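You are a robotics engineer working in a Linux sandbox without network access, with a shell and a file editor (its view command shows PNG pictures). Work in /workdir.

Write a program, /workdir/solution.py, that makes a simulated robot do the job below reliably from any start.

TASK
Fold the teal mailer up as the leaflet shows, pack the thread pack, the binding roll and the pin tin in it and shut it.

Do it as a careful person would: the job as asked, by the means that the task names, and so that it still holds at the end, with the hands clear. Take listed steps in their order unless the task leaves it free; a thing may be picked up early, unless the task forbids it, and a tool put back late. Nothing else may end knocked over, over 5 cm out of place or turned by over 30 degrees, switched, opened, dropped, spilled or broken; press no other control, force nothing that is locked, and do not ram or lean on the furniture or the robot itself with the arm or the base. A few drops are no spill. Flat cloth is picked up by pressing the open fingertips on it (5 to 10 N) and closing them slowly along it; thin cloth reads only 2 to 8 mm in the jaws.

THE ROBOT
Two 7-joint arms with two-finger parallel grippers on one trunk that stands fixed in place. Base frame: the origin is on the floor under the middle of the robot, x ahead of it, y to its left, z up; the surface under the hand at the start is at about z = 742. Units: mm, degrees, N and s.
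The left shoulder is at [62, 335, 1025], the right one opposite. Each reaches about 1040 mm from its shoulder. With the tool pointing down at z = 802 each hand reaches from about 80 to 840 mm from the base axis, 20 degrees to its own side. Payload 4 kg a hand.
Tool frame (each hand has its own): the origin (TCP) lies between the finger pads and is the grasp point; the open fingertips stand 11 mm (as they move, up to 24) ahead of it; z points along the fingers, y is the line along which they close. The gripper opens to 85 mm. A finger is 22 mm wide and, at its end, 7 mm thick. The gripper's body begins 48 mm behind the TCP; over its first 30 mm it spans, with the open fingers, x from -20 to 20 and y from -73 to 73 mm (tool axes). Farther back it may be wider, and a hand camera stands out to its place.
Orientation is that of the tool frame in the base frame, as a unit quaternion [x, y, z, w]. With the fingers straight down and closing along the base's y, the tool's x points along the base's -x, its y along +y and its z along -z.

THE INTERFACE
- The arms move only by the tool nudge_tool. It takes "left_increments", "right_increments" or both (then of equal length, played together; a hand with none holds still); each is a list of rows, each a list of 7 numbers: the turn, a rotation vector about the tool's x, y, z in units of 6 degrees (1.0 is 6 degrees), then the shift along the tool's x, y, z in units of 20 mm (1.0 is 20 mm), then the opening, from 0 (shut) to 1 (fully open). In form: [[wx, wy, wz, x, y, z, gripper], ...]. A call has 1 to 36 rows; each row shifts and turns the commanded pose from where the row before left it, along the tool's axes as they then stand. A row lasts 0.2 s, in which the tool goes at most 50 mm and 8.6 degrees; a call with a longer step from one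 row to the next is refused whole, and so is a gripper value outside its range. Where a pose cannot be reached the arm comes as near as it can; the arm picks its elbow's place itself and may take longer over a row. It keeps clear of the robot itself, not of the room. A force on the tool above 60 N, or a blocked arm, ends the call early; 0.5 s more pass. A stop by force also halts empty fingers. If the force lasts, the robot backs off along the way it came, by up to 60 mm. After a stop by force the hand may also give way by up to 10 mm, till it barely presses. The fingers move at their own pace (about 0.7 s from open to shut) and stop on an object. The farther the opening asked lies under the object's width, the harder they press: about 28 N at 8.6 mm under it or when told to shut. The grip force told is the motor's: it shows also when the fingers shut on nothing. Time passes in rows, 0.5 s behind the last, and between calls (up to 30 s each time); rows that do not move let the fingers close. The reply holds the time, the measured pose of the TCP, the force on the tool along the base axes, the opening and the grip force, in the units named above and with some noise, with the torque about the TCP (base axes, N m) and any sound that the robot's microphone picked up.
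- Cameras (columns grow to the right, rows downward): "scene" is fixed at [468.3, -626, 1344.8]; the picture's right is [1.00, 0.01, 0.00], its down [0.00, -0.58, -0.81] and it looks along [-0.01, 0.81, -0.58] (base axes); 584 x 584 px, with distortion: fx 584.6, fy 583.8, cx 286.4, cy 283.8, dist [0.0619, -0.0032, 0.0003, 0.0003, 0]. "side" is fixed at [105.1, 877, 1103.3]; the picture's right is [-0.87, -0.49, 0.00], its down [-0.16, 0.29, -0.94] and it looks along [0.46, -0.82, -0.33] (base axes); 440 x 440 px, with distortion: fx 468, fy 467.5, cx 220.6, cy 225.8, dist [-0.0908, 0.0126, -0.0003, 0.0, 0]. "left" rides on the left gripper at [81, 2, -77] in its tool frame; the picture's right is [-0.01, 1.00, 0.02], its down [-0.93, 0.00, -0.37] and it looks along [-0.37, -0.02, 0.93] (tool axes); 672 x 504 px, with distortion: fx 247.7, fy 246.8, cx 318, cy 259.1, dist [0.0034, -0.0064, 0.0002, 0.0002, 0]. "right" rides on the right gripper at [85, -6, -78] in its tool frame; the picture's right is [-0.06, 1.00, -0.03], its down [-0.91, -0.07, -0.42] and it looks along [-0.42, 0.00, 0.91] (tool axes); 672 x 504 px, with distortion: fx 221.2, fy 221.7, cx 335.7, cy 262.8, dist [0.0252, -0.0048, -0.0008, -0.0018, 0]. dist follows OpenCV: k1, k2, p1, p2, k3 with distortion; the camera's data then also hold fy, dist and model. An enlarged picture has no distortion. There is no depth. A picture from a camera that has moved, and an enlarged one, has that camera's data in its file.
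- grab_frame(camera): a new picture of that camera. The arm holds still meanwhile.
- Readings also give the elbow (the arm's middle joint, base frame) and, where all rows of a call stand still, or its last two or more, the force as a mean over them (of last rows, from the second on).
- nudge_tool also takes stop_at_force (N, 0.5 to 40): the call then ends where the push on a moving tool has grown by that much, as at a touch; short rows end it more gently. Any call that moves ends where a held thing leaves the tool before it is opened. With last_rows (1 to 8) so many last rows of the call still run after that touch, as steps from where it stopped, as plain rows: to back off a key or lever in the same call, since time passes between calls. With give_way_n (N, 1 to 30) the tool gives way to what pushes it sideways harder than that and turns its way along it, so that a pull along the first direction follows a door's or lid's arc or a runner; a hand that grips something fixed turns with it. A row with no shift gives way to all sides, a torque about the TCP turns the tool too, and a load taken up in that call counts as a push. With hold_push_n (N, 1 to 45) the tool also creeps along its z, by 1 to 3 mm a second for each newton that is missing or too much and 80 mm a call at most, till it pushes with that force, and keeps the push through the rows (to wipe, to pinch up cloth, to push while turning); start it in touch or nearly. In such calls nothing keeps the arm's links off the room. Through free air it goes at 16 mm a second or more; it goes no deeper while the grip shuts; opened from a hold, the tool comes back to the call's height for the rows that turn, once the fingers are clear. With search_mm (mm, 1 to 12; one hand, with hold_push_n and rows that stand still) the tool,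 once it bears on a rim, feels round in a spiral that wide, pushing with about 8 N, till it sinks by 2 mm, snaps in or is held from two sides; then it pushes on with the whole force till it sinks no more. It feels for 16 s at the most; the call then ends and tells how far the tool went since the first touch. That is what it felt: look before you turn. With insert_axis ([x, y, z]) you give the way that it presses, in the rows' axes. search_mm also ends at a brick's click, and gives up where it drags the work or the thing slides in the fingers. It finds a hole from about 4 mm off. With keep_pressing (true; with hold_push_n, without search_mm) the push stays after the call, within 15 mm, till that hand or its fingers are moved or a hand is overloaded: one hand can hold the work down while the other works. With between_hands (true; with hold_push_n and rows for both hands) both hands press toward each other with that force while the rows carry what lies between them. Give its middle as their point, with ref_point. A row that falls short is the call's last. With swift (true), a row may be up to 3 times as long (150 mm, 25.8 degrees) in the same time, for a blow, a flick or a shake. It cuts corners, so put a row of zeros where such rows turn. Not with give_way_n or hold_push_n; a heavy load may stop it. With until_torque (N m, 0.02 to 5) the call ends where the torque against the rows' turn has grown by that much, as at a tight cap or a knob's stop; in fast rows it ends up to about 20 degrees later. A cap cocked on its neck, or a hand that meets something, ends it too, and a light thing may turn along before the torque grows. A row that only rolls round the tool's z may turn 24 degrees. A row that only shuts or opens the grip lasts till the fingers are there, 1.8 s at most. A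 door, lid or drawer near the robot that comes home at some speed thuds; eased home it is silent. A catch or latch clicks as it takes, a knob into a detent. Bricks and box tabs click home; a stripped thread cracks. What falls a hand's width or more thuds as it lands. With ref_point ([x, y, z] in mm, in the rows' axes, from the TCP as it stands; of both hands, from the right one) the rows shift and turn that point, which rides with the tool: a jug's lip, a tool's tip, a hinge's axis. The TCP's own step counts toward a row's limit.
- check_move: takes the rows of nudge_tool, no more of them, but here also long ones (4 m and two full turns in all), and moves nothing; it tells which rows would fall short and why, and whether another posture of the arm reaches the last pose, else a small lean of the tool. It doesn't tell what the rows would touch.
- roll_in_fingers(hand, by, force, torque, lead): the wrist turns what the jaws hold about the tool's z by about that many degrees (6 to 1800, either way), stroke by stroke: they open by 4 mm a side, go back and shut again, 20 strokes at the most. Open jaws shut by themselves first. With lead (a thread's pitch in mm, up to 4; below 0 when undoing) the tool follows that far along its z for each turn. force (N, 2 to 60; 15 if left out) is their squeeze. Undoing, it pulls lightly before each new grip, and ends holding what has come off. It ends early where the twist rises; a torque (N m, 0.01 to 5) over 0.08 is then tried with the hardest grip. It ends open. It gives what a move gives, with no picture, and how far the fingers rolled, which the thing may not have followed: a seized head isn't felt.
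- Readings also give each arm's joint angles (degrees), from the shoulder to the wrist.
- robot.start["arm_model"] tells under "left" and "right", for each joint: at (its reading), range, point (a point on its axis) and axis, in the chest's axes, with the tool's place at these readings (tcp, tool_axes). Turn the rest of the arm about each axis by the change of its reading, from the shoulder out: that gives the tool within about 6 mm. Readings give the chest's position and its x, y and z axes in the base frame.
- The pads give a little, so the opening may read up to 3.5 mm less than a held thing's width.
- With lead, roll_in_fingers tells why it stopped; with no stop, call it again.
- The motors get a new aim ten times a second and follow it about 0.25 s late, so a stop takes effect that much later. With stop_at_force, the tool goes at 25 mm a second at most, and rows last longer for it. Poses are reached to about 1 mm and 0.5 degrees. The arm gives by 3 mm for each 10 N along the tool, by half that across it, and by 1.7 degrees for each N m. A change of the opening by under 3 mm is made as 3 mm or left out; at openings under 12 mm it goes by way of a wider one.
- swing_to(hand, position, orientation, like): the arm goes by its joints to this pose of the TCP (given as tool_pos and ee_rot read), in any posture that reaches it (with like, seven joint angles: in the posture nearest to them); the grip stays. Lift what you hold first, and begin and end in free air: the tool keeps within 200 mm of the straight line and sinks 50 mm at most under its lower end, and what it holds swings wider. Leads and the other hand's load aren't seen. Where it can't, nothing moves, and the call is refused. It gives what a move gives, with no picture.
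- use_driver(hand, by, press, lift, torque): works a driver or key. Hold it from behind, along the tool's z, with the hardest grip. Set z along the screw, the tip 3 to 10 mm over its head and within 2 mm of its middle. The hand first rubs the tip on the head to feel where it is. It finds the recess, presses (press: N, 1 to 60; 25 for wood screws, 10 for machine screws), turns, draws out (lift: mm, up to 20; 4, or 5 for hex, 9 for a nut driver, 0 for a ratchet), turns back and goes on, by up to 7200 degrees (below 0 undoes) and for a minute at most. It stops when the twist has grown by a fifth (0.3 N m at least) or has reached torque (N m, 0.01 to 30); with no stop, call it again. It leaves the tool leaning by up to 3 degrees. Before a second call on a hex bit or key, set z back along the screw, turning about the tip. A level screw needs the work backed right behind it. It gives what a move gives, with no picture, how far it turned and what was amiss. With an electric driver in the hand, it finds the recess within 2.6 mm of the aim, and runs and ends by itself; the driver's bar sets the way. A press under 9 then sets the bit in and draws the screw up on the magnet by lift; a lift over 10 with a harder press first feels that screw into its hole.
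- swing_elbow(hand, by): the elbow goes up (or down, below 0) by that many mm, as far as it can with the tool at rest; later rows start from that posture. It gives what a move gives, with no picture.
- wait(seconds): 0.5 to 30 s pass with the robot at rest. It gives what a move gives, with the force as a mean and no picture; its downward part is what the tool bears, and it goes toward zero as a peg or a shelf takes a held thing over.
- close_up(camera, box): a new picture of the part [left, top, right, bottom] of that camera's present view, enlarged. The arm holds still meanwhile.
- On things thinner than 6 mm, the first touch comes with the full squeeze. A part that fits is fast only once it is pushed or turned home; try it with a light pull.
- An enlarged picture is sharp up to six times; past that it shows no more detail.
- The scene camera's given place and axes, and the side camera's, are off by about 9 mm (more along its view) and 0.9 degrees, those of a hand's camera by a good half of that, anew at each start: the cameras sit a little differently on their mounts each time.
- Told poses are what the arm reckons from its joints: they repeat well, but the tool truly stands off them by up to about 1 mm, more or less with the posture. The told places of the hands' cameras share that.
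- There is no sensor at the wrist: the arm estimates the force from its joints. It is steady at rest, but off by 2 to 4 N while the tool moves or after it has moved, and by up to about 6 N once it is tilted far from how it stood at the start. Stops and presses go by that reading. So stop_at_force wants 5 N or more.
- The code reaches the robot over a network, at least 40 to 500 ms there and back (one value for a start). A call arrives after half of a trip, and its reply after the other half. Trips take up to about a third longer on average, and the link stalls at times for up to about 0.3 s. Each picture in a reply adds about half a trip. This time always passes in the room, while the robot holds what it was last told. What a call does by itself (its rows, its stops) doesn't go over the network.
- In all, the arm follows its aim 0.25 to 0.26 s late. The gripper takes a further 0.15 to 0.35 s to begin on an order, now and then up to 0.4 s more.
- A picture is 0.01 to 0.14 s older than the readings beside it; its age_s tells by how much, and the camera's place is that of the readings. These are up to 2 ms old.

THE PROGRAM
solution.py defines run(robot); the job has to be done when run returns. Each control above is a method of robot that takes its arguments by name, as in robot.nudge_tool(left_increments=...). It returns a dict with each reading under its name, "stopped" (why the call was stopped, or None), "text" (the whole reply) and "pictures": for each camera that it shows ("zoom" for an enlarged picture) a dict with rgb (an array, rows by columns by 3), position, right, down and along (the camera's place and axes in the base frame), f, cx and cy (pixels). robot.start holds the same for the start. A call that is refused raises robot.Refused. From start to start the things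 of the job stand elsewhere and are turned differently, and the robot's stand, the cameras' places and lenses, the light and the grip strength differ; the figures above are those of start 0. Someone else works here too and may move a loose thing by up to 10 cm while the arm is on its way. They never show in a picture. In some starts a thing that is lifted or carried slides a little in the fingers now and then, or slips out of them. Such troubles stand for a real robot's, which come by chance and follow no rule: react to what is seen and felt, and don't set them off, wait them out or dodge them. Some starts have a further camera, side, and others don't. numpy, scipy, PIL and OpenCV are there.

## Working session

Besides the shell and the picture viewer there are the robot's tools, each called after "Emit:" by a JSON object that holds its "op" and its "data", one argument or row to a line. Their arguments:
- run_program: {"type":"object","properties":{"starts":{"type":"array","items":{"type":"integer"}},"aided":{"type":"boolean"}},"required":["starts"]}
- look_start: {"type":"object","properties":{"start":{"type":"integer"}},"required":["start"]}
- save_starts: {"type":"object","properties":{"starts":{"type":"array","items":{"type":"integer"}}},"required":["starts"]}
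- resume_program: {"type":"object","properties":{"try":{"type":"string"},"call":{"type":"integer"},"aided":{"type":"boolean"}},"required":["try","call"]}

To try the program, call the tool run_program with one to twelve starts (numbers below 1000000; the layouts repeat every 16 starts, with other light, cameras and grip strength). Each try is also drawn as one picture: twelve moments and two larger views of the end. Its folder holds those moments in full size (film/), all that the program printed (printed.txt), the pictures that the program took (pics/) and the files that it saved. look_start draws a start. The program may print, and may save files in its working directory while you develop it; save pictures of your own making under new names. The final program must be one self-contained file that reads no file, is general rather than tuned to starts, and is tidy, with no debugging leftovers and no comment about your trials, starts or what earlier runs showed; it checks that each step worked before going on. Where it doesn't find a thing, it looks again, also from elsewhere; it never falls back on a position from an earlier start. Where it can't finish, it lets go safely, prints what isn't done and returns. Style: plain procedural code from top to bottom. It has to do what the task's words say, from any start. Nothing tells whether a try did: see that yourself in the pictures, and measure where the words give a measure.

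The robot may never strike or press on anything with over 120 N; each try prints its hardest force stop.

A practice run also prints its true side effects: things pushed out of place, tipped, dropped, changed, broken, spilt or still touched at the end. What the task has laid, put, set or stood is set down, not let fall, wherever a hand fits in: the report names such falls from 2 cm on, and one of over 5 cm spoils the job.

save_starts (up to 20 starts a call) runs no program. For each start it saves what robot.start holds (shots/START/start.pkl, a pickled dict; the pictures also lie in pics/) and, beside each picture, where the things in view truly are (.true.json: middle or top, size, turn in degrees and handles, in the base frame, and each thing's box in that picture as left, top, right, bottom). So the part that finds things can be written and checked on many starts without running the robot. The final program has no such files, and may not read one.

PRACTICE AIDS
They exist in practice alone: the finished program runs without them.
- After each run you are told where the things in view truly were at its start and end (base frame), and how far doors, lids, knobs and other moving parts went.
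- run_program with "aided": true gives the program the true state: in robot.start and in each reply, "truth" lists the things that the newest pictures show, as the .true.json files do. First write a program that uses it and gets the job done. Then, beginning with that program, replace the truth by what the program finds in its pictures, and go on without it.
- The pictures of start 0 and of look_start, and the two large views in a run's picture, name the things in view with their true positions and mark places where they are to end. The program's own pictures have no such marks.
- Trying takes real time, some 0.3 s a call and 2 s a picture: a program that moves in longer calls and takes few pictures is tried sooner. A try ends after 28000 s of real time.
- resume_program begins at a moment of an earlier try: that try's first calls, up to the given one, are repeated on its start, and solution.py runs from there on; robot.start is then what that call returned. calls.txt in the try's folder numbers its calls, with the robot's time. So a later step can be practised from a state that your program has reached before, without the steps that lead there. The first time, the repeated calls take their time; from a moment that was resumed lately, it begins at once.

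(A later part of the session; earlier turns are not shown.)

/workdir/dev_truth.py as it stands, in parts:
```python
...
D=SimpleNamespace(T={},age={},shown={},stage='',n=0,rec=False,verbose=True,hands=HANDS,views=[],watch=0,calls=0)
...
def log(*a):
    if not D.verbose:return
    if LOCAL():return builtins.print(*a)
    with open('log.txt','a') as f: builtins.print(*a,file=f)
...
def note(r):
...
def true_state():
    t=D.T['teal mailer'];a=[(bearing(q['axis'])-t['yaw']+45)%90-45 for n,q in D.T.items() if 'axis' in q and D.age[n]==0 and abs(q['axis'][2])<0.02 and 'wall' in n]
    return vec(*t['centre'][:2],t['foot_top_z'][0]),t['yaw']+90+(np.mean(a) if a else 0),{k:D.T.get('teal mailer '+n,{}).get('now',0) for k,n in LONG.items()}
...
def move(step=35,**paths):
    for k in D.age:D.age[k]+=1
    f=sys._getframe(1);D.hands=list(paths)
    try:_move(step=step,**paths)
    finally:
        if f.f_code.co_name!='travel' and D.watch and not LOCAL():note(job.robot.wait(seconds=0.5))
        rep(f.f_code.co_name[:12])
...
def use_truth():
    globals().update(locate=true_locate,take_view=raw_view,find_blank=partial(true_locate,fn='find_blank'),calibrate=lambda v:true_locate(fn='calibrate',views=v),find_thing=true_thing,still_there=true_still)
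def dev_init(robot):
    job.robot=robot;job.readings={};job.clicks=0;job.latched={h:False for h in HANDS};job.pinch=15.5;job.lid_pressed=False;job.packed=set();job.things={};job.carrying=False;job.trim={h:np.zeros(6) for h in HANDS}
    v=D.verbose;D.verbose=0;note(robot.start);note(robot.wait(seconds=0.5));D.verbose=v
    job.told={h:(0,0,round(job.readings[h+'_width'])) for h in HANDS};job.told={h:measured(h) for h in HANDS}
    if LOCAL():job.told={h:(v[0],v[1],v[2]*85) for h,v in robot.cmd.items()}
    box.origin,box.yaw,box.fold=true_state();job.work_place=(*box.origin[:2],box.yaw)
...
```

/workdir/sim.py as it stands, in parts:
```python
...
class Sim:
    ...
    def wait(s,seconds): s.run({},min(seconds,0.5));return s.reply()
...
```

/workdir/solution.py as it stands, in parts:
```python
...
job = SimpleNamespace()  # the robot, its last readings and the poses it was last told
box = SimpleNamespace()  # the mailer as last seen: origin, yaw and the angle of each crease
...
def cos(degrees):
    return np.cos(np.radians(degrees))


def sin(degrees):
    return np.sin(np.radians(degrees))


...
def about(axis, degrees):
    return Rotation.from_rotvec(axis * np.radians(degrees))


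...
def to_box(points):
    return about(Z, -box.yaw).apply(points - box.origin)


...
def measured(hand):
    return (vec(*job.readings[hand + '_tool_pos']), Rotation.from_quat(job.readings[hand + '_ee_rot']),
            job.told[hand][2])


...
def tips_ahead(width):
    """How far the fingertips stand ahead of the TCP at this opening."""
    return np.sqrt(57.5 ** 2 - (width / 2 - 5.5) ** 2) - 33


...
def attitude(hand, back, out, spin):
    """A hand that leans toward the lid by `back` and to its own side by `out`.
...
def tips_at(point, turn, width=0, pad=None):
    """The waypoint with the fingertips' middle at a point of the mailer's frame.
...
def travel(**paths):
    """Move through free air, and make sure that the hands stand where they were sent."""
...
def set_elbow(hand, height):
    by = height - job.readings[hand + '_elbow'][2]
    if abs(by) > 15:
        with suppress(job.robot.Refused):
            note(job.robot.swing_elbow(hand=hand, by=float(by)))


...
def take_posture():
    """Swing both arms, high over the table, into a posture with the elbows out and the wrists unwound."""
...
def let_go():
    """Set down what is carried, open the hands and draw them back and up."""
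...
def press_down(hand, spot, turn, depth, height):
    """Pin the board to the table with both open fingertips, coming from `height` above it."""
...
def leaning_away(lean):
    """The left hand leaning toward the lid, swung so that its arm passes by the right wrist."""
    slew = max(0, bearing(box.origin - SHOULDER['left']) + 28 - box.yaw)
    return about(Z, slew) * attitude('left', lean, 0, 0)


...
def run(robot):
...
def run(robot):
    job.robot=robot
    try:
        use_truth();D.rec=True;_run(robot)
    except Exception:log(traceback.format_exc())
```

```bash
cd /workdir && for r in 023 024 025 026; do W=150 ./lg "$r*" '^(over|on|ears|in |[0-9]+ |drag|shut|open|seat|end|press|down.*lt|.*click)' | tail -26; done
```

```text
over t223 l[-4,86,69] f[-1,2,5] w40 | lbe=100 lo=90 lt=65 li=13
on t230 r[2,-99,59] f[1,2,6] w86 | B=79 lbe=98 rbe=79 lt=68 li=10
ears t238 r[4,-98,55] f[1,1,10] w47 | F=86 B=91 lbe=90 rbe=81
in t244 l[-4,84,17] f[-1,-2,3] w34 | lt=93 li=60
27 t246 l[-3,86,15] f[-0,-4,0] w27 | lo=89 li=66 x=443
20 t249 l[-3,89,17] f[-0,-4,1] w22 | F=84 rbe=80 lt=89 li=76 y=124
15 t252 l[-3,92,18] f[-2,-1,-0] w16 | lt=74 li=99
11 t256 l[-3,94,18] f[-1,1,1] w11 | B=89 li=105
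shut t259 l[-3,94,18] f[-1,2,2] w9 | lt=75
down t275 l[-5,96,18] f[-1,-0,2] w9 | ro=12 rt=6 ri=5 tilt=1
over t283 r[-1,-83,75] f[0,-0,5] w40 | rbe=90 ro=90 rt=60 ri=12
in t287 r[-0,-81,23] f[1,-2,4] w34 | rt=88 ri=57
27 t290 r[1,-85,23] f[2,-1,3] w26 | rt=90 ri=67
20 t294 r[0,-88,24] f[-0,-2,6] w20 | ri=74
15 t296 r[0,-90,24] f[-1,-1,4] w19 | ro=89 rt=86 ri=79
11 t300 r[0,-92,25] f[-1,-2,6] w13 | rt=71 ri=102
shut t303 r[0,-93,25] f[-0,-3,6] w9 | ri=110
open t310 l[-5,96,19] f[-2,-1,1] w34 r[-0,-92,25] f[1,0,2] w34 | li=103 rt=70
end t313 l[-5,96,119] f[-2,-2,-0] w34 r[-2,-92,125] f[1,2,-1] w34 |
   ! ['heard: click, click']
seat t317 l[-2,93,62] f[-5,-1,12] w0 | F=87 lt=81 li=98
seat t320 l[-2,93,61] f[-7,-1,20] w0 | lt=88 li=92
seat t322 l[-2,92,61] f[-8,-1,30] w0 | lt=94 li=86
seat t330 r[-1,-90,64] f[1,-0,4] w0 | rbe=85 ro=50 rt=53 ri=66
seat t332 r[-0,-90,62] f[0,-1,10] w0 |
seat t335 r[-0,-89,61] f[-2,-3,18] w0 | rfe=88 rbe=88 rt=50 ri=70
# 024_start9
down t214 r[-59,-50,38] f[0,0,6] w3 | F=90 lo=10 lt=5 li=4 ro=1 tilt=0
over t223 l[-4,86,68] f[1,1,7] w40 | lbe=100 lo=90 lt=65 li=14
on t230 r[2,-99,59] f[1,1,7] w86 | B=79 lbe=98 rbe=80 lt=68 li=11
ears t234 r[3,-98,55] f[2,-1,9] w48 | B=91 lbe=90 rbe=81
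in t239 l[-4,84,16] f[-2,-2,2] w34 | F=85 lt=93 li=60
15 t244 l[-4,93,18] f[0,0,1] w15 | B=89 lt=77 li=102
10 t247 l[-3,94,20] f[0,-2,-2] w11 | x=444
   ! ['heard: click, click']
drag t250 l[-2,99,7] f[1,-1,2] w11 | F=88 rbe=75 lt=80 li=100 rw=-2 y=127 yaw=-92
shut t253 l[-3,94,6] f[-2,-1,0] w9 | rfe=81 rbe=77 x=446 y=123
down t267 l[-7,95,7] f[-1,2,1] w9 | ro=10 rt=5 ri=4 yaw=-90 tilt=1
over t275 r[-3,-86,68] f[1,-1,3] w40 | ro=4 rt=24
in t279 r[-3,-84,17] f[-0,1,2] w34 | F=91 rfe=86 rbe=74
15 t283 r[-3,-93,18] f[3,-0,1] w15 | rbe=71 ri=-1
10 t286 r[-3,-95,20] f[1,0,0] w10 |
drag t289 r[-3,-99,6] f[0,1,2] w10 | rfe=82
shut t292 r[-2,-95,5] f[-0,0,2] w3 | rfe=90
open t296 l[-7,96,7] f[-1,-1,0] w34 r[-2,-95,6] f[-0,1,2] w34 | rfe=78 rbe=67 li=98
end t299 l[-7,96,107] f[-0,-2,0] w34 r[-3,-94,107] f[1,2,-0] w34 |
seat t303 l[-3,93,62] f[-4,-1,15] w0 |
seat t305 l[-3,92,61] f[-6,-1,23] w0 | lt=88 li=91
seat t313 r[-3,-93,57] f[0,1,1] w0 |
seat t315 r[-3,-93,52] f[1,-0,3] w0 |
# 025_start4
down t184 r[-59,-50,37] f[1,1,4] w3 | F=90 lo=10 lt=5 li=4 ro=1 y=226 tilt=0
over t191 l[-3,87,70] f[-1,0,7] w40 | lbe=100 lo=90 lt=55 li=22
on t196 r[4,-100,61] f[1,0,7] w86 |
ears t205 r[1,-99,54] f[-3,1,9] w48 | F=92 B=87 rfe=80 lbe=90 rbe=77 lt=59 li=22 y=224
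in t208 l[-4,84,17] f[-1,-4,1] w33 | lt=98 li=56
15 t211 l[-4,92,20] f[-1,-3,2] w21 | rfe=72 rbe=70 lo=89 lt=86 li=79 y=231
10 t213 l[-3,94,21] f[-0,-4,2] w19 | lt=82 li=86
drag t215 l[-3,98,16] f[-5,-4,26] w18 | B=84 rfe=63 rbe=65 lt=80 li=89 x=403 y=235
shut t217 l[-3,98,15] f[-4,4,25] w18 | lt=78 li=91
over t235 r[-2,-87,68] f[0,-0,2] w40 |
in t238 r[-3,-85,17] f[1,2,1] w33 | lt=73
15 t241 r[-2,-94,19] f[1,1,1] w15 | li=107
10 t243 r[-2,-95,20] f[1,1,1] w10 |
drag t246 r[-2,-100,6] f[0,1,1] w10 |
shut t248 r[-2,-96,6] f[0,1,1] w0 | lt=74
open t252 l[-5,91,12] f[-0,-1,1] w35 r[-2,-96,7] f[0,1,1] w34 | li=104
end t254 l[-6,89,106] f[-2,-1,0] w35 r[-3,-95,106] f[-1,2,-1] w34 |
seat t257 l[-3,94,62] f[-4,-2,14] w0 | F=87 B=87 lt=81 li=99
seat t259 l[-3,93,61] f[-6,-2,25] w0 | lt=91 li=89
seat t265 r[-3,-94,58] f[-1,2,1] w0 |
seat t267 r[-2,-94,52] f[-0,1,0] w0 |
# 026_start4
down t184 l[-59,26,38] f[-2,1,2] w3 | F=90 lo=1 ro=10 rt=5 ri=5 tilt=0
down t211 r[-59,-51,37] f[0,1,2] w3 | F=89 rfe=84 lo=10 lt=5 li=4 x=401 tilt=0
over t217 l[-3,88,70] f[-1,-2,9] w46 | lbe=100 lo=90 lt=54 li=21
on t223 r[3,-100,61] f[2,1,9] w86 | rbe=77
ears t231 r[-1,-99,55] f[-4,2,10] w49 | F=92 B=85 rfe=87 lbe=90 lt=60 li=20 ro=32
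in t234 l[-4,84,16] f[-2,-2,4] w34 | lo=89 lt=94 li=60
15 t237 l[-4,90,13] f[-4,-7,4] w18 | lt=78 li=91 ro=30 y=228
10 t240 l[-4,94,14] f[-1,1,2] w10 | lt=69 li=110
drag t242 l[-3,95,17] f[-1,-0,1] w10 | y=230
shut t245 l[-3,95,8] f[-3,-0,1] w9 |
over t258 r[-2,-88,68] f[1,0,3] w44 | ro=90 rt=69 ri=10
in t260 r[-2,-84,16] f[1,2,2] w35 | rt=94 ri=56 y=228
15 t264 r[-3,-92,12] f[0,5,3] w18 | rt=77 ri=93
10 t266 r[-2,-95,13] f[1,1,0] w10 | ri=104
drag t269 r[-2,-97,13] f[-0,3,0] w11 |
shut t271 r[-3,-95,8] f[1,-1,0] w9 | rt=80 ri=101
open t274 l[-5,94,9] f[-1,-0,0] w35 r[-3,-95,9] f[1,0,1] w35 | lt=72 li=107 ri=100
end t277 l[-5,94,109] f[-2,0,0] w35 r[-3,-94,109] f[0,0,-1] w35 |
   ! ['heard: click, click']
seat t280 l[-3,92,62] f[-4,-1,13] w0 | B=87 lt=82 li=98
seat t282 l[-3,92,61] f[-7,-2,26] w0 | lt=92 li=89
   ! ['heard: click, click']
seat t288 r[-3,-92,62] f[0,1,7] w0 | B=89 rt=81 ri=98
seat t290 r[-3,-91,61] f[-2,-1,15] w0 | rt=84 ri=95
```

```bash
cd /workdir && W=130 ./lg '029*t6' | awk '/fold_ears left 1/{p=1} p' | head -8;  W=130 ./lg '029*t11' | awk '/fold_side right 0/{p=1} p' | head -22; ./lg '029*' '^== start_front'
```

```text
== fold_ears left 1 call 158
grip_front_w t284 r[-59,-46,36] f[0,-0,-2] w3 | F=90 B=63 y=278
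fold_ears t293 l[41,52,18] f[-5,4,2] w0 | B=31 lbe=146 x=422
fold_ears t296 l[0,189,101] f[-0,2,3] w0 | B=48 lbe=82 x=420
fold_ears t302 l[-35,54,19] f[0,1,3] w0 | lfe=165
fold_ears t305 l[0,190,101] f[1,3,3] w0 | lfe=87
set_jaws t307 r[-59,-45,39] f[1,-1,-1] w50 | F=76 B=50
== fold_ears left 2 call 176
== fold_side right 0 call 199
grip_front_w t402 l[-58,45,36] f[-1,-1,3] w3 | F=90 y=225
raise_side_f t410 l[-58,52,46] f[-1,-1,5] w3 | lo=12 y=228 tilt=12
raise_side_f t413 l[-59,44,36] f[-3,-2,8] w3 | lo=1 ro=18 rt=8 ri=7 y=226 tilt=0
raise_side_f t417 r[-1,-87,72] f[2,0,3] w46 | rfe=90 rbe=98 ro=90 rt=51 ri=18
set_jaws t419 l[-59,44,39] f[-2,-2,5] w50 | F=82
square_walls t423 l[7,96,61] f[2,-1,17] w87 | ri=20
square_walls t440 l[1,96,54] f[-5,-2,18] w50 | F=92 B=83 lw=13 rbe=90 rt=60 ri=18
roll_inner_w t441 r[-3,-87,38] f[0,2,2] w46 | rt=69 ri=71
roll_inner_w t442 r[-2,-84,16] f[-0,1,1] w34 | ri=84
roll_inner_w t444 r[-3,-92,12] f[-2,3,-1] w15 | ri=104
roll_inner_w t446 r[-3,-95,15] f[-1,3,-2] w9 | lbe=85 ri=111
roll_inner_w t448 r[-2,-95,11] f[-5,-4,17] w9 | lfe=85
lift_off t450 r[-2,-96,12] f[-2,1,-1] w9 | x=435 y=224
set_jaws t452 r[-1,-95,12] f[-0,2,0] w34 | rt=63 ri=101
travel t453 r[-2,-95,86] f[-1,-0,-2] w34 | B=85 lbe=83 rfe=88 rbe=88 ro=52 rt=40 ri=64
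travel t455 r[-2,-93,72] f[-1,-0,-1] w0 | rt=42 ri=69
press_home t456 r[-2,-92,62] f[-2,1,8] w0 | lfe=83 lw=11 rbe=90 rt=45 ri=75
press_home t457 r[-2,-91,61] f[-2,2,14] w0 | rbe=92
press_home t458 r[-2,-91,61] f[-3,0,17] w0 |
lift_off t460 r[-2,-91,111] f[-0,0,-3] w0 | rbe=87 rt=40 ri=64
   ! ['stopped in row 4 (left hand): the held thing left the tool; the commanded pose is now the measured one']
# 029_start11
== start_front_wall 0 call 32
== start_front_wall 1 call 45
# 029_start14
== start_front_wall 0 call 33
# 029_start2
== start_front_wall 0 call 31
# 029_start5
== start_front_wall 0 call 31
== start_front_wall 1 call 44
== start_front_wall 2 call 56
== start_front_wall 3 call 68
# 029_start6
== start_front_wall 0 call 32
== start_front_wall 1 call 46
== start_front_wall 2 call 58
# 029_start8
== start_front_wall 0 call 31
== start_front_wall 1 call 45
== start_front_wall 2 call 58
== start_front_wall 3 call 71
```

```bash
cd /workdir
cat > x1.py <<'E'
def X(robot):
    use_truth();dev_init(robot);v=D.verbose=1;take_posture()
    global rep
    rep0=rep;rep=lambda *a:None
    turn=leaning_away(32)
    travel(left=[tips_at((14,-30,120),turn,85)]);set_elbow('left',1130)
    press_down('left',(14,-30),turn,18,120)
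    def st():
        note(job.robot.wait(seconds=0.5));R=job.readings;h='right';o,y,f=true_state()
        return f"tip{to_box(measured(h)[0]+measured(h)[1].apply(Z*tips_ahead(R[h+'_width'])))} f{about(Z,-box.yaw).apply(R[h+'_contact_force']).round()} du{to_box(o)[0]:.1f} F{f['front']:.1f}"
    def P(kind,ln,w):
        if kind=='pad':return lambda out,up:tips_at((-59-out,-50,up),attitude('right',-ln,0,90),w,pad=-U)
        return lambda out,up:tips_at((-70-out,-50,up),attitude('right',-ln,0,0),w)
    for kind,ln,w,down,push in [('pad',6,51,6,14),('pad',6,51,6,9),('pad',6,51,11,14),('pad',6,51,11,20),('pad',3.5,60,10,9),('pad',3.5,60,10,14),('pad',3.5,60,10,20),('side',0,40,10,9),('side',0,40,10,14),('side',0,40,10,20),('side',2,40,10,14),('side',0,0,10,14)]:
        p=P(kind,ln,w)
        try:
            travel(right=[p(70,30)]);locate();travel(right=[p(67.5,12)])
            move(right=[p(*a) for a in [(67.5,4),(66.5,-down),(60.5,-down),(59.5-push/2,-down),(59.5-push,-down)]]);a=st()
            move(right=[p(59.5*cos(a)-push,59.5*sin(a)) for a in (0,4,8,12)]);b=st()
            move(right=[p(62,12),p(70,15)])
            log(kind,ln,w,down,push,'|',a,'|',b)
        except Trouble as e:log(kind,e);let_go();break
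E
cat > mk <<'E'
#!/bin/bash
# mk ['dev code' [extra files]]: builds solution.py; without argument the final program
cat src/*.py > solution.py
if [ -n "$1" ]; then c="$1"; shift; cat dev_truth.py "$@" >> solution.py; printf 'def run(robot):\n    job.robot=robot\n    try:\n        %s\n    except Exception:log(traceback.format_exc())\n' "$c" >> solution.py; fi
python3 -m py_compile solution.py
E
./mk "X(robot)" x1.py; grep -n "" runs/029_start2/calls.txt | sed -n '180,185p' | cut -c1-100; grep -n "" runs/029_start11/calls.txt | sed -n '197,201p' | cut -c1-100
```

```text
180:180 363.6 s nudge_tool
181:181 363.9 s grab_frame
182:182 364.3 s grab_frame
183:183 365.8 s wait
184:184 368.2 s nudge_tool
185:185 370.4 s nudge_tool
197:197 394.8 s grab_frame
198:198 395.4 s grab_frame
199:199 396.9 s wait
200:200 399.5 s nudge_tool
201:201 401.8 s nudge_tool
```

Emit:
{"op": "run_program", "data": {
  "starts": [8,11,6],
  "aided": true
}}

```text
start 8: the program ran to its end; ended at 146 s after 109 calls; force stops 0; side effects: kit front is still touched; picture: runs/030_start8/film.png
truly, at the start (base frame, mm): teal mailer middle [464.0, 245.0, 736.0], turned -113.0 degrees; thread pack middle [501.0, -150.0, 752.0], turned -41.0 degrees; teal mailer inside top [467.0, 243.0, 738.0], turned -113.0 degrees; binding roll middle [543.0, -82.0, 754.0], turned 30.0 degrees; pin tin middle [462.0, -234.0, 749.0], turned -32.0 degrees; teal mailer back wall middle [545.0, 211.0, 736.0], turned to -0.0 degrees (shut 90.0, open 0.0); order tray middle [499.0, -159.0, 741.0], turned -22.0 degrees; teal mailer right back ear middle [497.0, 100.0, 736.0], turned to 0.0 degrees (shut 90.0, open 0.0); teal mailer right outer wall middle [414.0, 127.0, 736.0],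 turned to -0.0 degrees (shut 90.0, open 0.0); teal mailer front wall middle [382.0, 279.0, 736.0], turned to 0.0 degrees (shut 90.0, open 0.0); teal mailer lid middle [626.0, 177.0, 736.0], turned to -0.0 degrees (shut 90.0, open 0.0); teal mailer left back ear middle [591.0, 323.0, 736.0], turned to 0.0 degrees (shut 90.0, open 0.0); teal mailer left outer wall middle [513.0, 363.0, 736.0], turned to -0.0 degrees (shut 90.0, open 0.0); teal mailer right wall top middle [402.0, 96.0, 736.0], turned to 0.0 degrees (shut 90.0, open 0.0); teal mailer right front ear middle [337.0, 167.0, 736.0], turned to -0.0 degrees (shut 90.0, open 0.0); teal mailer right lid wing middle [585.0, 77.0, 736.0], turned to 0.0 degrees (shut 90.0, open 0.0)
truly, at the end (base frame, mm): teal mailer middle [540.0, 223.0, 736.0], turned -97.0 degrees; thread pack middle [501.0, -150.0, 752.0], turned -41.0 degrees; teal mailer inside top [544.0, 223.0, 738.0], turned -97.0 degrees; binding roll middle [543.0, -82.0, 754.0], turned 30.0 degrees; pin tin middle [462.0, -234.0, 749.0], turned -32.0 degrees; teal mailer front wall middle [452.0, 233.0, 736.0], turned to 0.0 degrees (shut 90.0, open 0.0); teal mailer right front ear middle [440.0, 113.0, 736.0], turned to 0.0 degrees (shut 90.0, open 0.0); teal mailer right outer wall middle [526.0, 96.0, 736.0], turned to 0.0 degrees (shut 90.0, open 0.0); teal mailer left front ear middle [467.0, 354.0, 736.0], turned to 0.0 degrees (shut 90.0, open 0.0); teal mailer back wall middle [628.0, 213.0, 736.0], turned to -0.0 degrees (shut 90.0, open 0.0); teal mailer right wall top middle [522.0, 64.0, 736.0], turned to -0.0 degrees (shut 90.0, open 0.0); teal mailer left outer wall middle [555.0, 350.0, 736.0], turned to 0.0 degrees (shut 90.0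, open 0.0); teal mailer right back ear middle [613.0, 93.0, 736.0], turned to 0.0 degrees (shut 90.0, open 0.0); teal mailer right inner wall middle [518.0, 31.0, 736.0], turned to 0.0 degrees (shut 90.0, open 0.0); teal mailer left wall top middle [559.0, 383.0, 736.0], turned to 0.0 degrees (shut 90.0, open 0.0); teal mailer left back ear middle [641.0, 334.0, 736.0], turned to 0.1 degrees (shut 90.0, open 0.0)
truly, parts that move: teal mailer back wall turns from 90 (shut) to 0 (open) degrees: -0 at the start, -0 to -0 on the way, -0 at the end; teal mailer right back ear turns from 90 (shut) to 0 (open) degrees: 0 at the start, 0 to 0 on the way, 0 at the end; teal mailer right outer wall turns from 90 (shut) to 0 (open) degrees: -0 at the start, -0 to 0.1 on the way, 0 at the end; teal mailer front wall turns from 90 (shut) to 0 (open) degrees: 0 at the start, 0 to 12.9 on the way, 0 at the end; teal mailer lid turns from 90 (shut) to 0 (open) degrees: -0 at the start, -0 to -0 on the way, 0 at the end; teal mailer left back ear turns from 90 (shut) to 0 (open) degrees: 0 at the start, 0 to 0.1 on the way, 0.1 at the end; teal mailer left outer wall turns from 90 (shut) to 0 (open) degrees: -0 at the start, -0 to 0.3 on the way, 0 at the end; teal mailer right wall top turns from 90 (shut) to 0 (open) degrees: 0 at the start, 0 to 0 on the way, -0 at the end

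start 11: the program ran to its end; ended at 166 s after 108 calls; force stops 0; side effects: kit is still touched; picture: runs/030_start11/film.png
truly, at the start (base frame, mm): teal mailer middle [362.0, 111.0, 751.0], turned -100.0 degrees; thread pack middle [530.0, -220.0, 769.0], turned 132.0 degrees; teal mailer inside top [366.0, 110.0, 753.0], turned -100.0 degrees; binding roll middle [467.0, -155.0, 770.0], turned 57.0 degrees; pin tin middle [583.0, -300.0, 764.0], turned -160.0 degrees; teal mailer lid middle [535.0, 81.0, 751.0], turned to -0.0 degrees (shut 90.0, open 0.0); teal mailer left lid wing middle [555.0, 188.0, 751.0], turned to 0.0 degrees (shut 90.0, open 0.0); teal mailer back wall middle [450.0, 96.0, 751.0], turned to -0.0 degrees (shut 90.0, open 0.0); teal mailer tuck flap middle [617.0, 67.0, 751.0], turned to -0.0 degrees (shut 90.0, open 0.0); teal mailer left back ear middle [469.0, 215.0, 751.0], turned to 0.0 degrees (shut 90.0, open 0.0); teal mailer right lid wing middle [518.0, -26.0, 751.0], turned to 0.0 degrees (shut 90.0, open 0.0); order tray middle [530.0, -220.0, 756.0], turned 38.0 degrees; teal mailer right back ear middle [428.0, -23.0, 751.0], turned to 0.0 degrees (shut 90.0, open 0.0); teal mailer left outer wall middle [384.0, 237.0, 751.0], turned to -0.0 degrees (shut 90.0, open 0.0); teal mailer left wall top middle [390.0, 269.0, 751.0], turned to 0.0 degrees (shut 90.0, open 0.0); teal mailer left inner wall middle [396.0, 301.0, 751.0], turned to 0.0 degrees (shut 90.0, open 0.0)
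truly, at the end (base frame, mm): teal mailer middle [434.0, 96.0, 751.0], turned -99.0 degrees; thread pack middle [545.0, -232.0, 769.0], turned 130.0 degrees; teal mailer inside top [438.0, 96.0, 753.0], turned -99.0 degrees; binding roll middle [485.0, -166.0, 770.0], turned 55.0 degrees; pin tin middle [596.0, -314.0, 764.0], turned -162.0 degrees; teal mailer front wall middle [347.0, 110.0, 752.0], turned to 1.3 degrees (shut 90.0, open 0.0); teal mailer right front ear middle [330.0, -10.0, 752.0], turned to 0.0 degrees (shut 90.0, open 0.0); teal mailer right outer wall middle [415.0, -30.0, 751.0], turned to 0.0 degrees (shut 90.0, open 0.0); teal mailer back wall middle [522.0, 83.0, 751.0], turned to -0.0 degrees (shut 90.0, open 0.0); teal mailer right wall top middle [410.0, -63.0, 751.0], turned to -0.0 degrees (shut 90.0, open 0.0); teal mailer left front ear middle [366.0, 229.0, 752.0], turned to 0.0 degrees (shut 90.0, open 0.0); teal mailer left outer wall middle [453.0, 223.0, 751.0], turned to 0.0 degrees (shut 90.0, open 0.0); teal mailer right back ear middle [503.0, -36.0, 751.0], turned to 0.1 degrees (shut 90.0, open 0.0); teal mailer right inner wall middle [406.0, -95.0, 751.0], turned to 0.0 degrees (shut 90.0, open 0.0); teal mailer left wall top middle [458.0, 256.0, 751.0], turned to 0.0 degrees (shut 90.0, open 0.0); teal mailer left back ear middle [538.0, 203.0, 751.0], turned to 0.0 degrees (shut 90.0, open 0.0)
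truly, parts that move: teal mailer lid turns from 90 (shut) to 0 (open) degrees: -0 at the start, -0 to -0 on the way, 0 at the end; teal mailer left lid wing turns from 90 (shut) to 0 (open) degrees: 0 at the start, 0 to 0 on the way, 0 at the end; teal mailer back wall turns from 90 (shut) to 0 (open) degrees: -0 at the start, -0 to -0 on the way, -0 at the end; teal mailer tuck flap turns from 90 (shut) to 0 (open) degrees: -0 at the start, -0 to -0 on the way, -0 at the end; teal mailer left back ear turns from 90 (shut) to 0 (open) degrees: 0 at the start, 0 to 0 on the way, 0 at the end; teal mailer right lid wing turns from 90 (shut) to 0 (open) degrees: 0 at the start, 0 to 0 on the way, 0 at the end; teal mailer right back ear turns from 90 (shut) to 0 (open) degrees: 0 at the start, 0 to 0.1 on the way, 0.1 at the end; teal mailer left outer wall turns from 90 (shut) to 0 (open) degrees: -0 at the start, -0 to 0.3 on the way, 0 at the end

start 6: the program ran to its end; ended at 152 s after 110 calls; force stops 0; side effects: kit is still touched; picture: runs/030_start6/film.png
truly, at the start (base frame, mm): teal mailer middle [351.0, 244.0, 734.0], turned -84.0 degrees; thread pack middle [541.0, -157.0, 751.0], turned -113.0 degrees; teal mailer inside top [355.0, 245.0, 735.0], turned -84.0 degrees; binding roll middle [507.0, -60.0, 751.0], turned -70.0 degrees; pin tin middle [594.0, -213.0, 746.0], turned 120.0 degrees; order tray middle [547.0, -145.0, 738.0], turned 22.0 degrees; teal mailer back wall middle [439.0, 253.0, 734.0], turned to -0.0 degrees (shut 90.0, open 0.0); teal mailer lid middle [525.0, 262.0, 734.0], turned to -0.0 degrees (shut 90.0, open 0.0); teal mailer right inner wall middle [371.0, 52.0, 734.0], turned to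 0.0 degrees (shut 90.0, open 0.0); teal mailer left lid wing middle [515.0, 370.0, 734.0], turned to 0.0 degrees (shut 90.0, open 0.0); teal mailer left back ear middle [425.0, 374.0, 734.0], turned to 0.0 degrees (shut 90.0, open 0.0); teal mailer right lid wing middle [538.0, 154.0, 734.0], turned to 0.0 degrees (shut 90.0, open 0.0); teal mailer tuck flap middle [608.0, 271.0, 734.0], turned to -0.0 degrees (shut 90.0, open 0.0); teal mailer right back ear middle [450.0, 133.0, 734.0], turned to 0.0 degrees (shut 90.0, open 0.0); teal mailer right wall top middle [367.0, 84.0, 734.0], turned to 0.0 degrees (shut 90.0, open 0.0); teal mailer left outer wall middle [338.0, 372.0, 734.0], turned to -0.0 degrees (shut 90.0, open 0.0)
truly, at the end (base frame, mm): teal mailer middle [420.0, 249.0, 734.0], turned -79.0 degrees; thread pack middle [541.0, -157.0, 751.0], turned -113.0 degrees; teal mailer inside top [424.0, 249.0, 735.0], turned -79.0 degrees; binding roll middle [507.0, -60.0, 751.0], turned -70.0 degrees; pin tin middle [594.0, -213.0, 746.0], turned 120.0 degrees; teal mailer front wall middle [333.0, 232.0, 734.0], turned to 0.2 degrees (shut 90.0, open 0.0); teal mailer right front ear middle [357.0, 113.0, 734.0], turned to 0.0 degrees (shut 90.0, open 0.0); teal mailer right outer wall middle [444.0, 123.0, 734.0], turned to 0.0 degrees (shut 90.0, open 0.0); teal mailer back wall middle [507.0, 266.0, 734.0], turned to -0.0 degrees (shut 90.0, open 0.0); teal mailer right wall top middle [451.0, 91.0, 734.0], turned to -0.0 degrees (shut 90.0, open 0.0); teal mailer left front ear middle [311.0, 351.0, 734.0], turned to 0.0 degrees (shut 90.0, open 0.0); teal mailer left outer wall middle [396.0, 374.0, 734.0], turned to 0.0 degrees (shut 90.0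, open 0.0); teal mailer right back ear middle [529.0, 146.0, 734.0], turned to 0.0 degrees (shut 90.0, open 0.0); teal mailer right inner wall middle [457.0, 59.0, 734.0], turned to 0.0 degrees (shut 90.0, open 0.0); teal mailer left wall top middle [389.0, 407.0, 734.0], turned to 0.0 degrees (shut 90.0, open 0.0); teal mailer left back ear middle [483.0, 384.0, 734.0], turned to 0.0 degrees (shut 90.0, open 0.0)
truly, parts that move: teal mailer back wall turns from 90 (shut) to 0 (open) degrees: -0 at the start, -0 to -0 on the way, -0 at the end; teal mailer lid turns from 90 (shut) to 0 (open) degrees: -0 at the start, -0 to -0 on the way, 0 at the end; teal mailer right inner wall turns from 90 (shut) to 0 (open) degrees: 0 at the start, 0 to 0 on the way, 0 at the end; teal mailer left lid wing turns from 90 (shut) to 0 (open) degrees: 0 at the start, 0 to 0 on the way, 0 at the end; teal mailer left back ear turns from 90 (shut) to 0 (open) degrees: 0 at the start, 0 to 0 on the way, 0 at the end; teal mailer right lid wing turns from 90 (shut) to 0 (open) degrees: 0 at the start, 0 to 0 on the way, 0 at the end; teal mailer tuck flap turns from 90 (shut) to 0 (open) degrees: -0 at the start, -0 to -0 on the way, -0 at the end; teal mailer right back ear turns from 90 (shut) to 0 (open) degrees: 0 at the start, 0 to 0 on the way, 0 at the end
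```

```bash
cd /workdir && ./lg '030*' | sed 's/  */ /g; s/\. / /g; s/\.\]/]/g'
```

```text
# 030_start11
travel t12 | x=362 y=111 yaw=-10
pad 6 51 6 14 | tip[-90.1 -47.4 2 ] f[-16 -1 9] du0.0 F-0.0 | tip[-87.3 -48.7 15 ] f[-13 1 -2] du2.1 F12.3
pad 6 51 6 9 | tip[-91.2 -47.7 2 ] f[-10 1 11] du0.0 F-0.0 | tip[-89.8 -47.9 14.9] f[-10 3 -2] du0.0 F12.4
pad 6 51 11 14 | tip[-90.6 -47.1 1.8] f[-16 -4 19] du0.0 F0.0 | tip[-87.6 -48 15.3] f[-15 0 -1] du1.0 F12.7
pad 6 51 11 20 | tip[-88.9 -47.2 1.6] f[-23 -5 16] du0.0 F0.0 | tip[-84.3 -48.4 15.5] f[-18 -1 -0] du3.1 F13.2
pad 3.5 60 10 9 | tip[-86.5 -47.1 1 ] f[-11 -2 16] du0.0 F0.0 | tip[-85 -47.5 13.8] f[-10 2 -2] du0.0 F12.3
 ! ['stopped in row 4 (right hand): the held thing left the tool; the commanded pose is now the measured one']
pad 3.5 60 10 14 | tip[-86.3 -47.7 0.8] f[-19 -3 18] du0.0 F0.0 | tip[-72.7 -49.4 14 ] f[-2 -0 0] du1.0 F0.0
 ! ['stopped in row 3 (right hand): the held thing left the tool; the commanded pose is now the measured one']
pad 3.5 60 10 20 | tip[-78.4 -46.6 0.9] f[-15 -0 19] du7.1 F-0.0 | tip[-67.9 -49.5 13.7] f[-2 0 -2] du16.3 F1.0
side 0 40 10 9 | tip[-128.3 -47.2 -0.6] f[-14 -2 20] du1.0 F0.8 | tip[-119.4 -49.4 12.6] f[-1 -0 -1] du8.3 F0.4
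side 0 40 10 14 | tip[-122.5 -46.9 -0.6] f[-12 -1 20] du6.0 F0.2 | tip[-114.9 -49.7 12.4] f[-0 1 -2] du12.1 F1.2
side 0 40 10 20 | tip[-117.1 -46.2 -0.6] f[-14 0 20] du13.9 F0.1 | tip[-108.4 -50.1 11.8] f[-1 0 -1] du19.1 F1.3
side 2 40 10 14 | tip[-127.3 -47.1 -0.2] f[-20 -2 22] du2.0 F1.2 | tip[-117 -49.8 11.8] f[-5 -0 -1] du9.1 F0.9
side 0 0 10 14 | tip[-130.3 -46.8 -0.4] f[-25 -2 19] du0.8 F0.9 | tip[-122 -49 11.8] f[-14 0 -0] du3.0 F1.3
# 030_start6
travel t18 | x=351 y=244 yaw=6
pad 6 51 6 14 | tip[-90.3 -48.6 2.5] f[-15 -4 14] du0.0 F0.1 | tip[-89.6 -49 12.7] f[-13 0 -2] du0.0 F10.0
pad 6 51 6 9 | tip[-90.9 -48.9 2.7] f[-9 -2 11] du0.0 F0.2 | tip[-90.1 -49.1 12.1] f[-8 2 -4] du0.0 F9.5
pad 6 51 11 14 | tip[-89.8 -48.1 2.5] f[-15 -4 21] du0.0 F0.1 | tip[-89.3 -48.2 12.4] f[-14 1 -2] du0.0 F9.7
pad 6 51 11 20 | tip[-89.5 -46.6 2 ] f[-21 -7 21] du0.0 F0.1 | tip[-86.1 -48 13.3] f[-16 -3 1] du3.0 F10.4
pad 3.5 60 10 9 | tip[-87.6 -46.8 1.5] f[-12 -4 15] du0.0 F0.0 | tip[-86 -46.9 12.4] f[-10 3 -4] du0.0 F10.2
 ! ['stopped in row 4 (right hand): the held thing left the tool; the commanded pose is now the measured one']
pad 3.5 60 10 14 | tip[-86.3 -47.1 1.5] f[-17 -5 17] du0.0 F-0.0 | tip[-73.3 -50.2 14.1] f[-0 -1 -1] du1.0 F0.4
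 ! ['stopped in row 3 (right hand): the held thing left the tool; the commanded pose is now the measured one']
pad 3.5 60 10 20 | tip[-76.1 -46.1 1.7] f[-11 -2 17] du10.2 F0.1 | tip[-67.1 -50.2 13.6] f[0 0 0] du15.1 F0.9
side 0 40 10 9 | tip[-127.1 -46.2 0.2] f[-13 -2 18] du2.0 F0.6 | tip[-119.2 -50.6 12 ] f[-2 -2 -2] du7.8 F0.5
side 0 40 10 14 | tip[-122.4 -45.5 -0 ] f[-13 -2 18] du6.2 F0.2 | tip[-114.5 -49.6 12 ] f[-0 2 -2] du13.0 F0.3
side 0 40 10 20 | tip[-116 -45.4 -0 ] f[-11 -1 19] du12.3 F-0.0 | tip[-108.9 -50.3 12 ] f[-0 -1 -0] du18.1 F0.5
side 2 40 10 14 | tip[-125 -45.1 0.3] f[-14 -2 17] du3.1 F0.3 | tip[-116 -49.7 12.4] f[-5 -1 -1] du7.9 F0.3
side 0 0 10 14 | tip[-129.4 -46.2 -0 ] f[-24 -7 23] du1.2 F0.3 | tip[-120.6 -48.3 12.2] f[-12 -1 -0] du4.1 F0.2
# 030_start8
travel t11 | x=464 y=245 yaw=-22
pad 6 51 6 14 | tip[-91 -48 1.8] f[-11 -1 7] du0.0 F-0.0 | tip[-88.3 -48.9 14.3] f[-9 2 -2] du1.3 F12.1
pad 6 51 6 9 | tip[-91.5 -47.9 1.9] f[-7 -3 8] du0.0 F-0.0 | tip[-90.1 -48.6 14.6] f[-6 1 -2] du0.0 F11.6
pad 6 51 11 14 | tip[-90.8 -46.7 1.9] f[-11 -1 13] du0.0 F-0.0 | tip[-87.9 -47.9 15.3] f[-9 2 -3] du0.4 F12.9
pad 6 51 11 20 | tip[-89.5 -47.1 1.4] f[-15 -5 14] du0.9 F-0.0 | tip[-85.4 -49.2 14.4] f[-12 -1 -2] du3.2 F12.2
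pad 3.5 60 10 9 | tip[-87 -47.3 0.9] f[-6 -2 11] du0.0 F0.0 | tip[-86.4 -48.7 13 ] f[-6 1 -1] du0.0 F11.4
 ! ['stopped in row 4 (right hand): the held thing left the tool; the commanded pose is now the measured one']
pad 3.5 60 10 14 | tip[-86.9 -48.6 0.7] f[-11 -4 14] du0.0 F0.1 | tip[-72.8 -49.5 13.8] f[-1 1 -0] du0.4 F0.5
 ! ['stopped in row 3 (right hand): the held thing left the tool; the commanded pose is now the measured one']
pad 3.5 60 10 20 | tip[-75.5 -46.4 0.9] f[-7 -2 16] du11.0 F-0.0 | tip[-66.4 -49.9 13.5] f[ 1 -2 1] du16.4 F0.6
side 0 40 10 9 | tip[-129.3 -46.3 -0.5] f[-11 -3 16] du0.0 F0.6 | tip[-119 -49.8 12.2] f[ 1 -0 1] du8.2 F1.2
side 0 40 10 14 | tip[-124.8 -46.1 -0.8] f[-10 -2 14] du4.1 F0.9 | tip[-113.9 -49.8 12.2] f[-0 -1 -1] du12.6 F1.0
side 0 40 10 20 | tip[-117.3 -45.7 -0.7] f[-9 -2 14] du11.2 F0.4 | tip[-108.3 -49.6 11.9] f[ 0 -2 -0] du17.7 F0.8
side 2 40 10 14 | tip[-127.3 -45.6 -0.4] f[-15 -2 16] du0.8 F0.6 | tip[-113.8 -49.8 11.9] f[ 2 -1 0] du9.4 F0.0
side 0 0 10 14 | tip[-124 -45.9 -0.7] f[-12 -3 14] du3.8 F-0.0 | tip[-113.9 -49.9 12.3] f[-0 1 0] du9.9 F0.0
```

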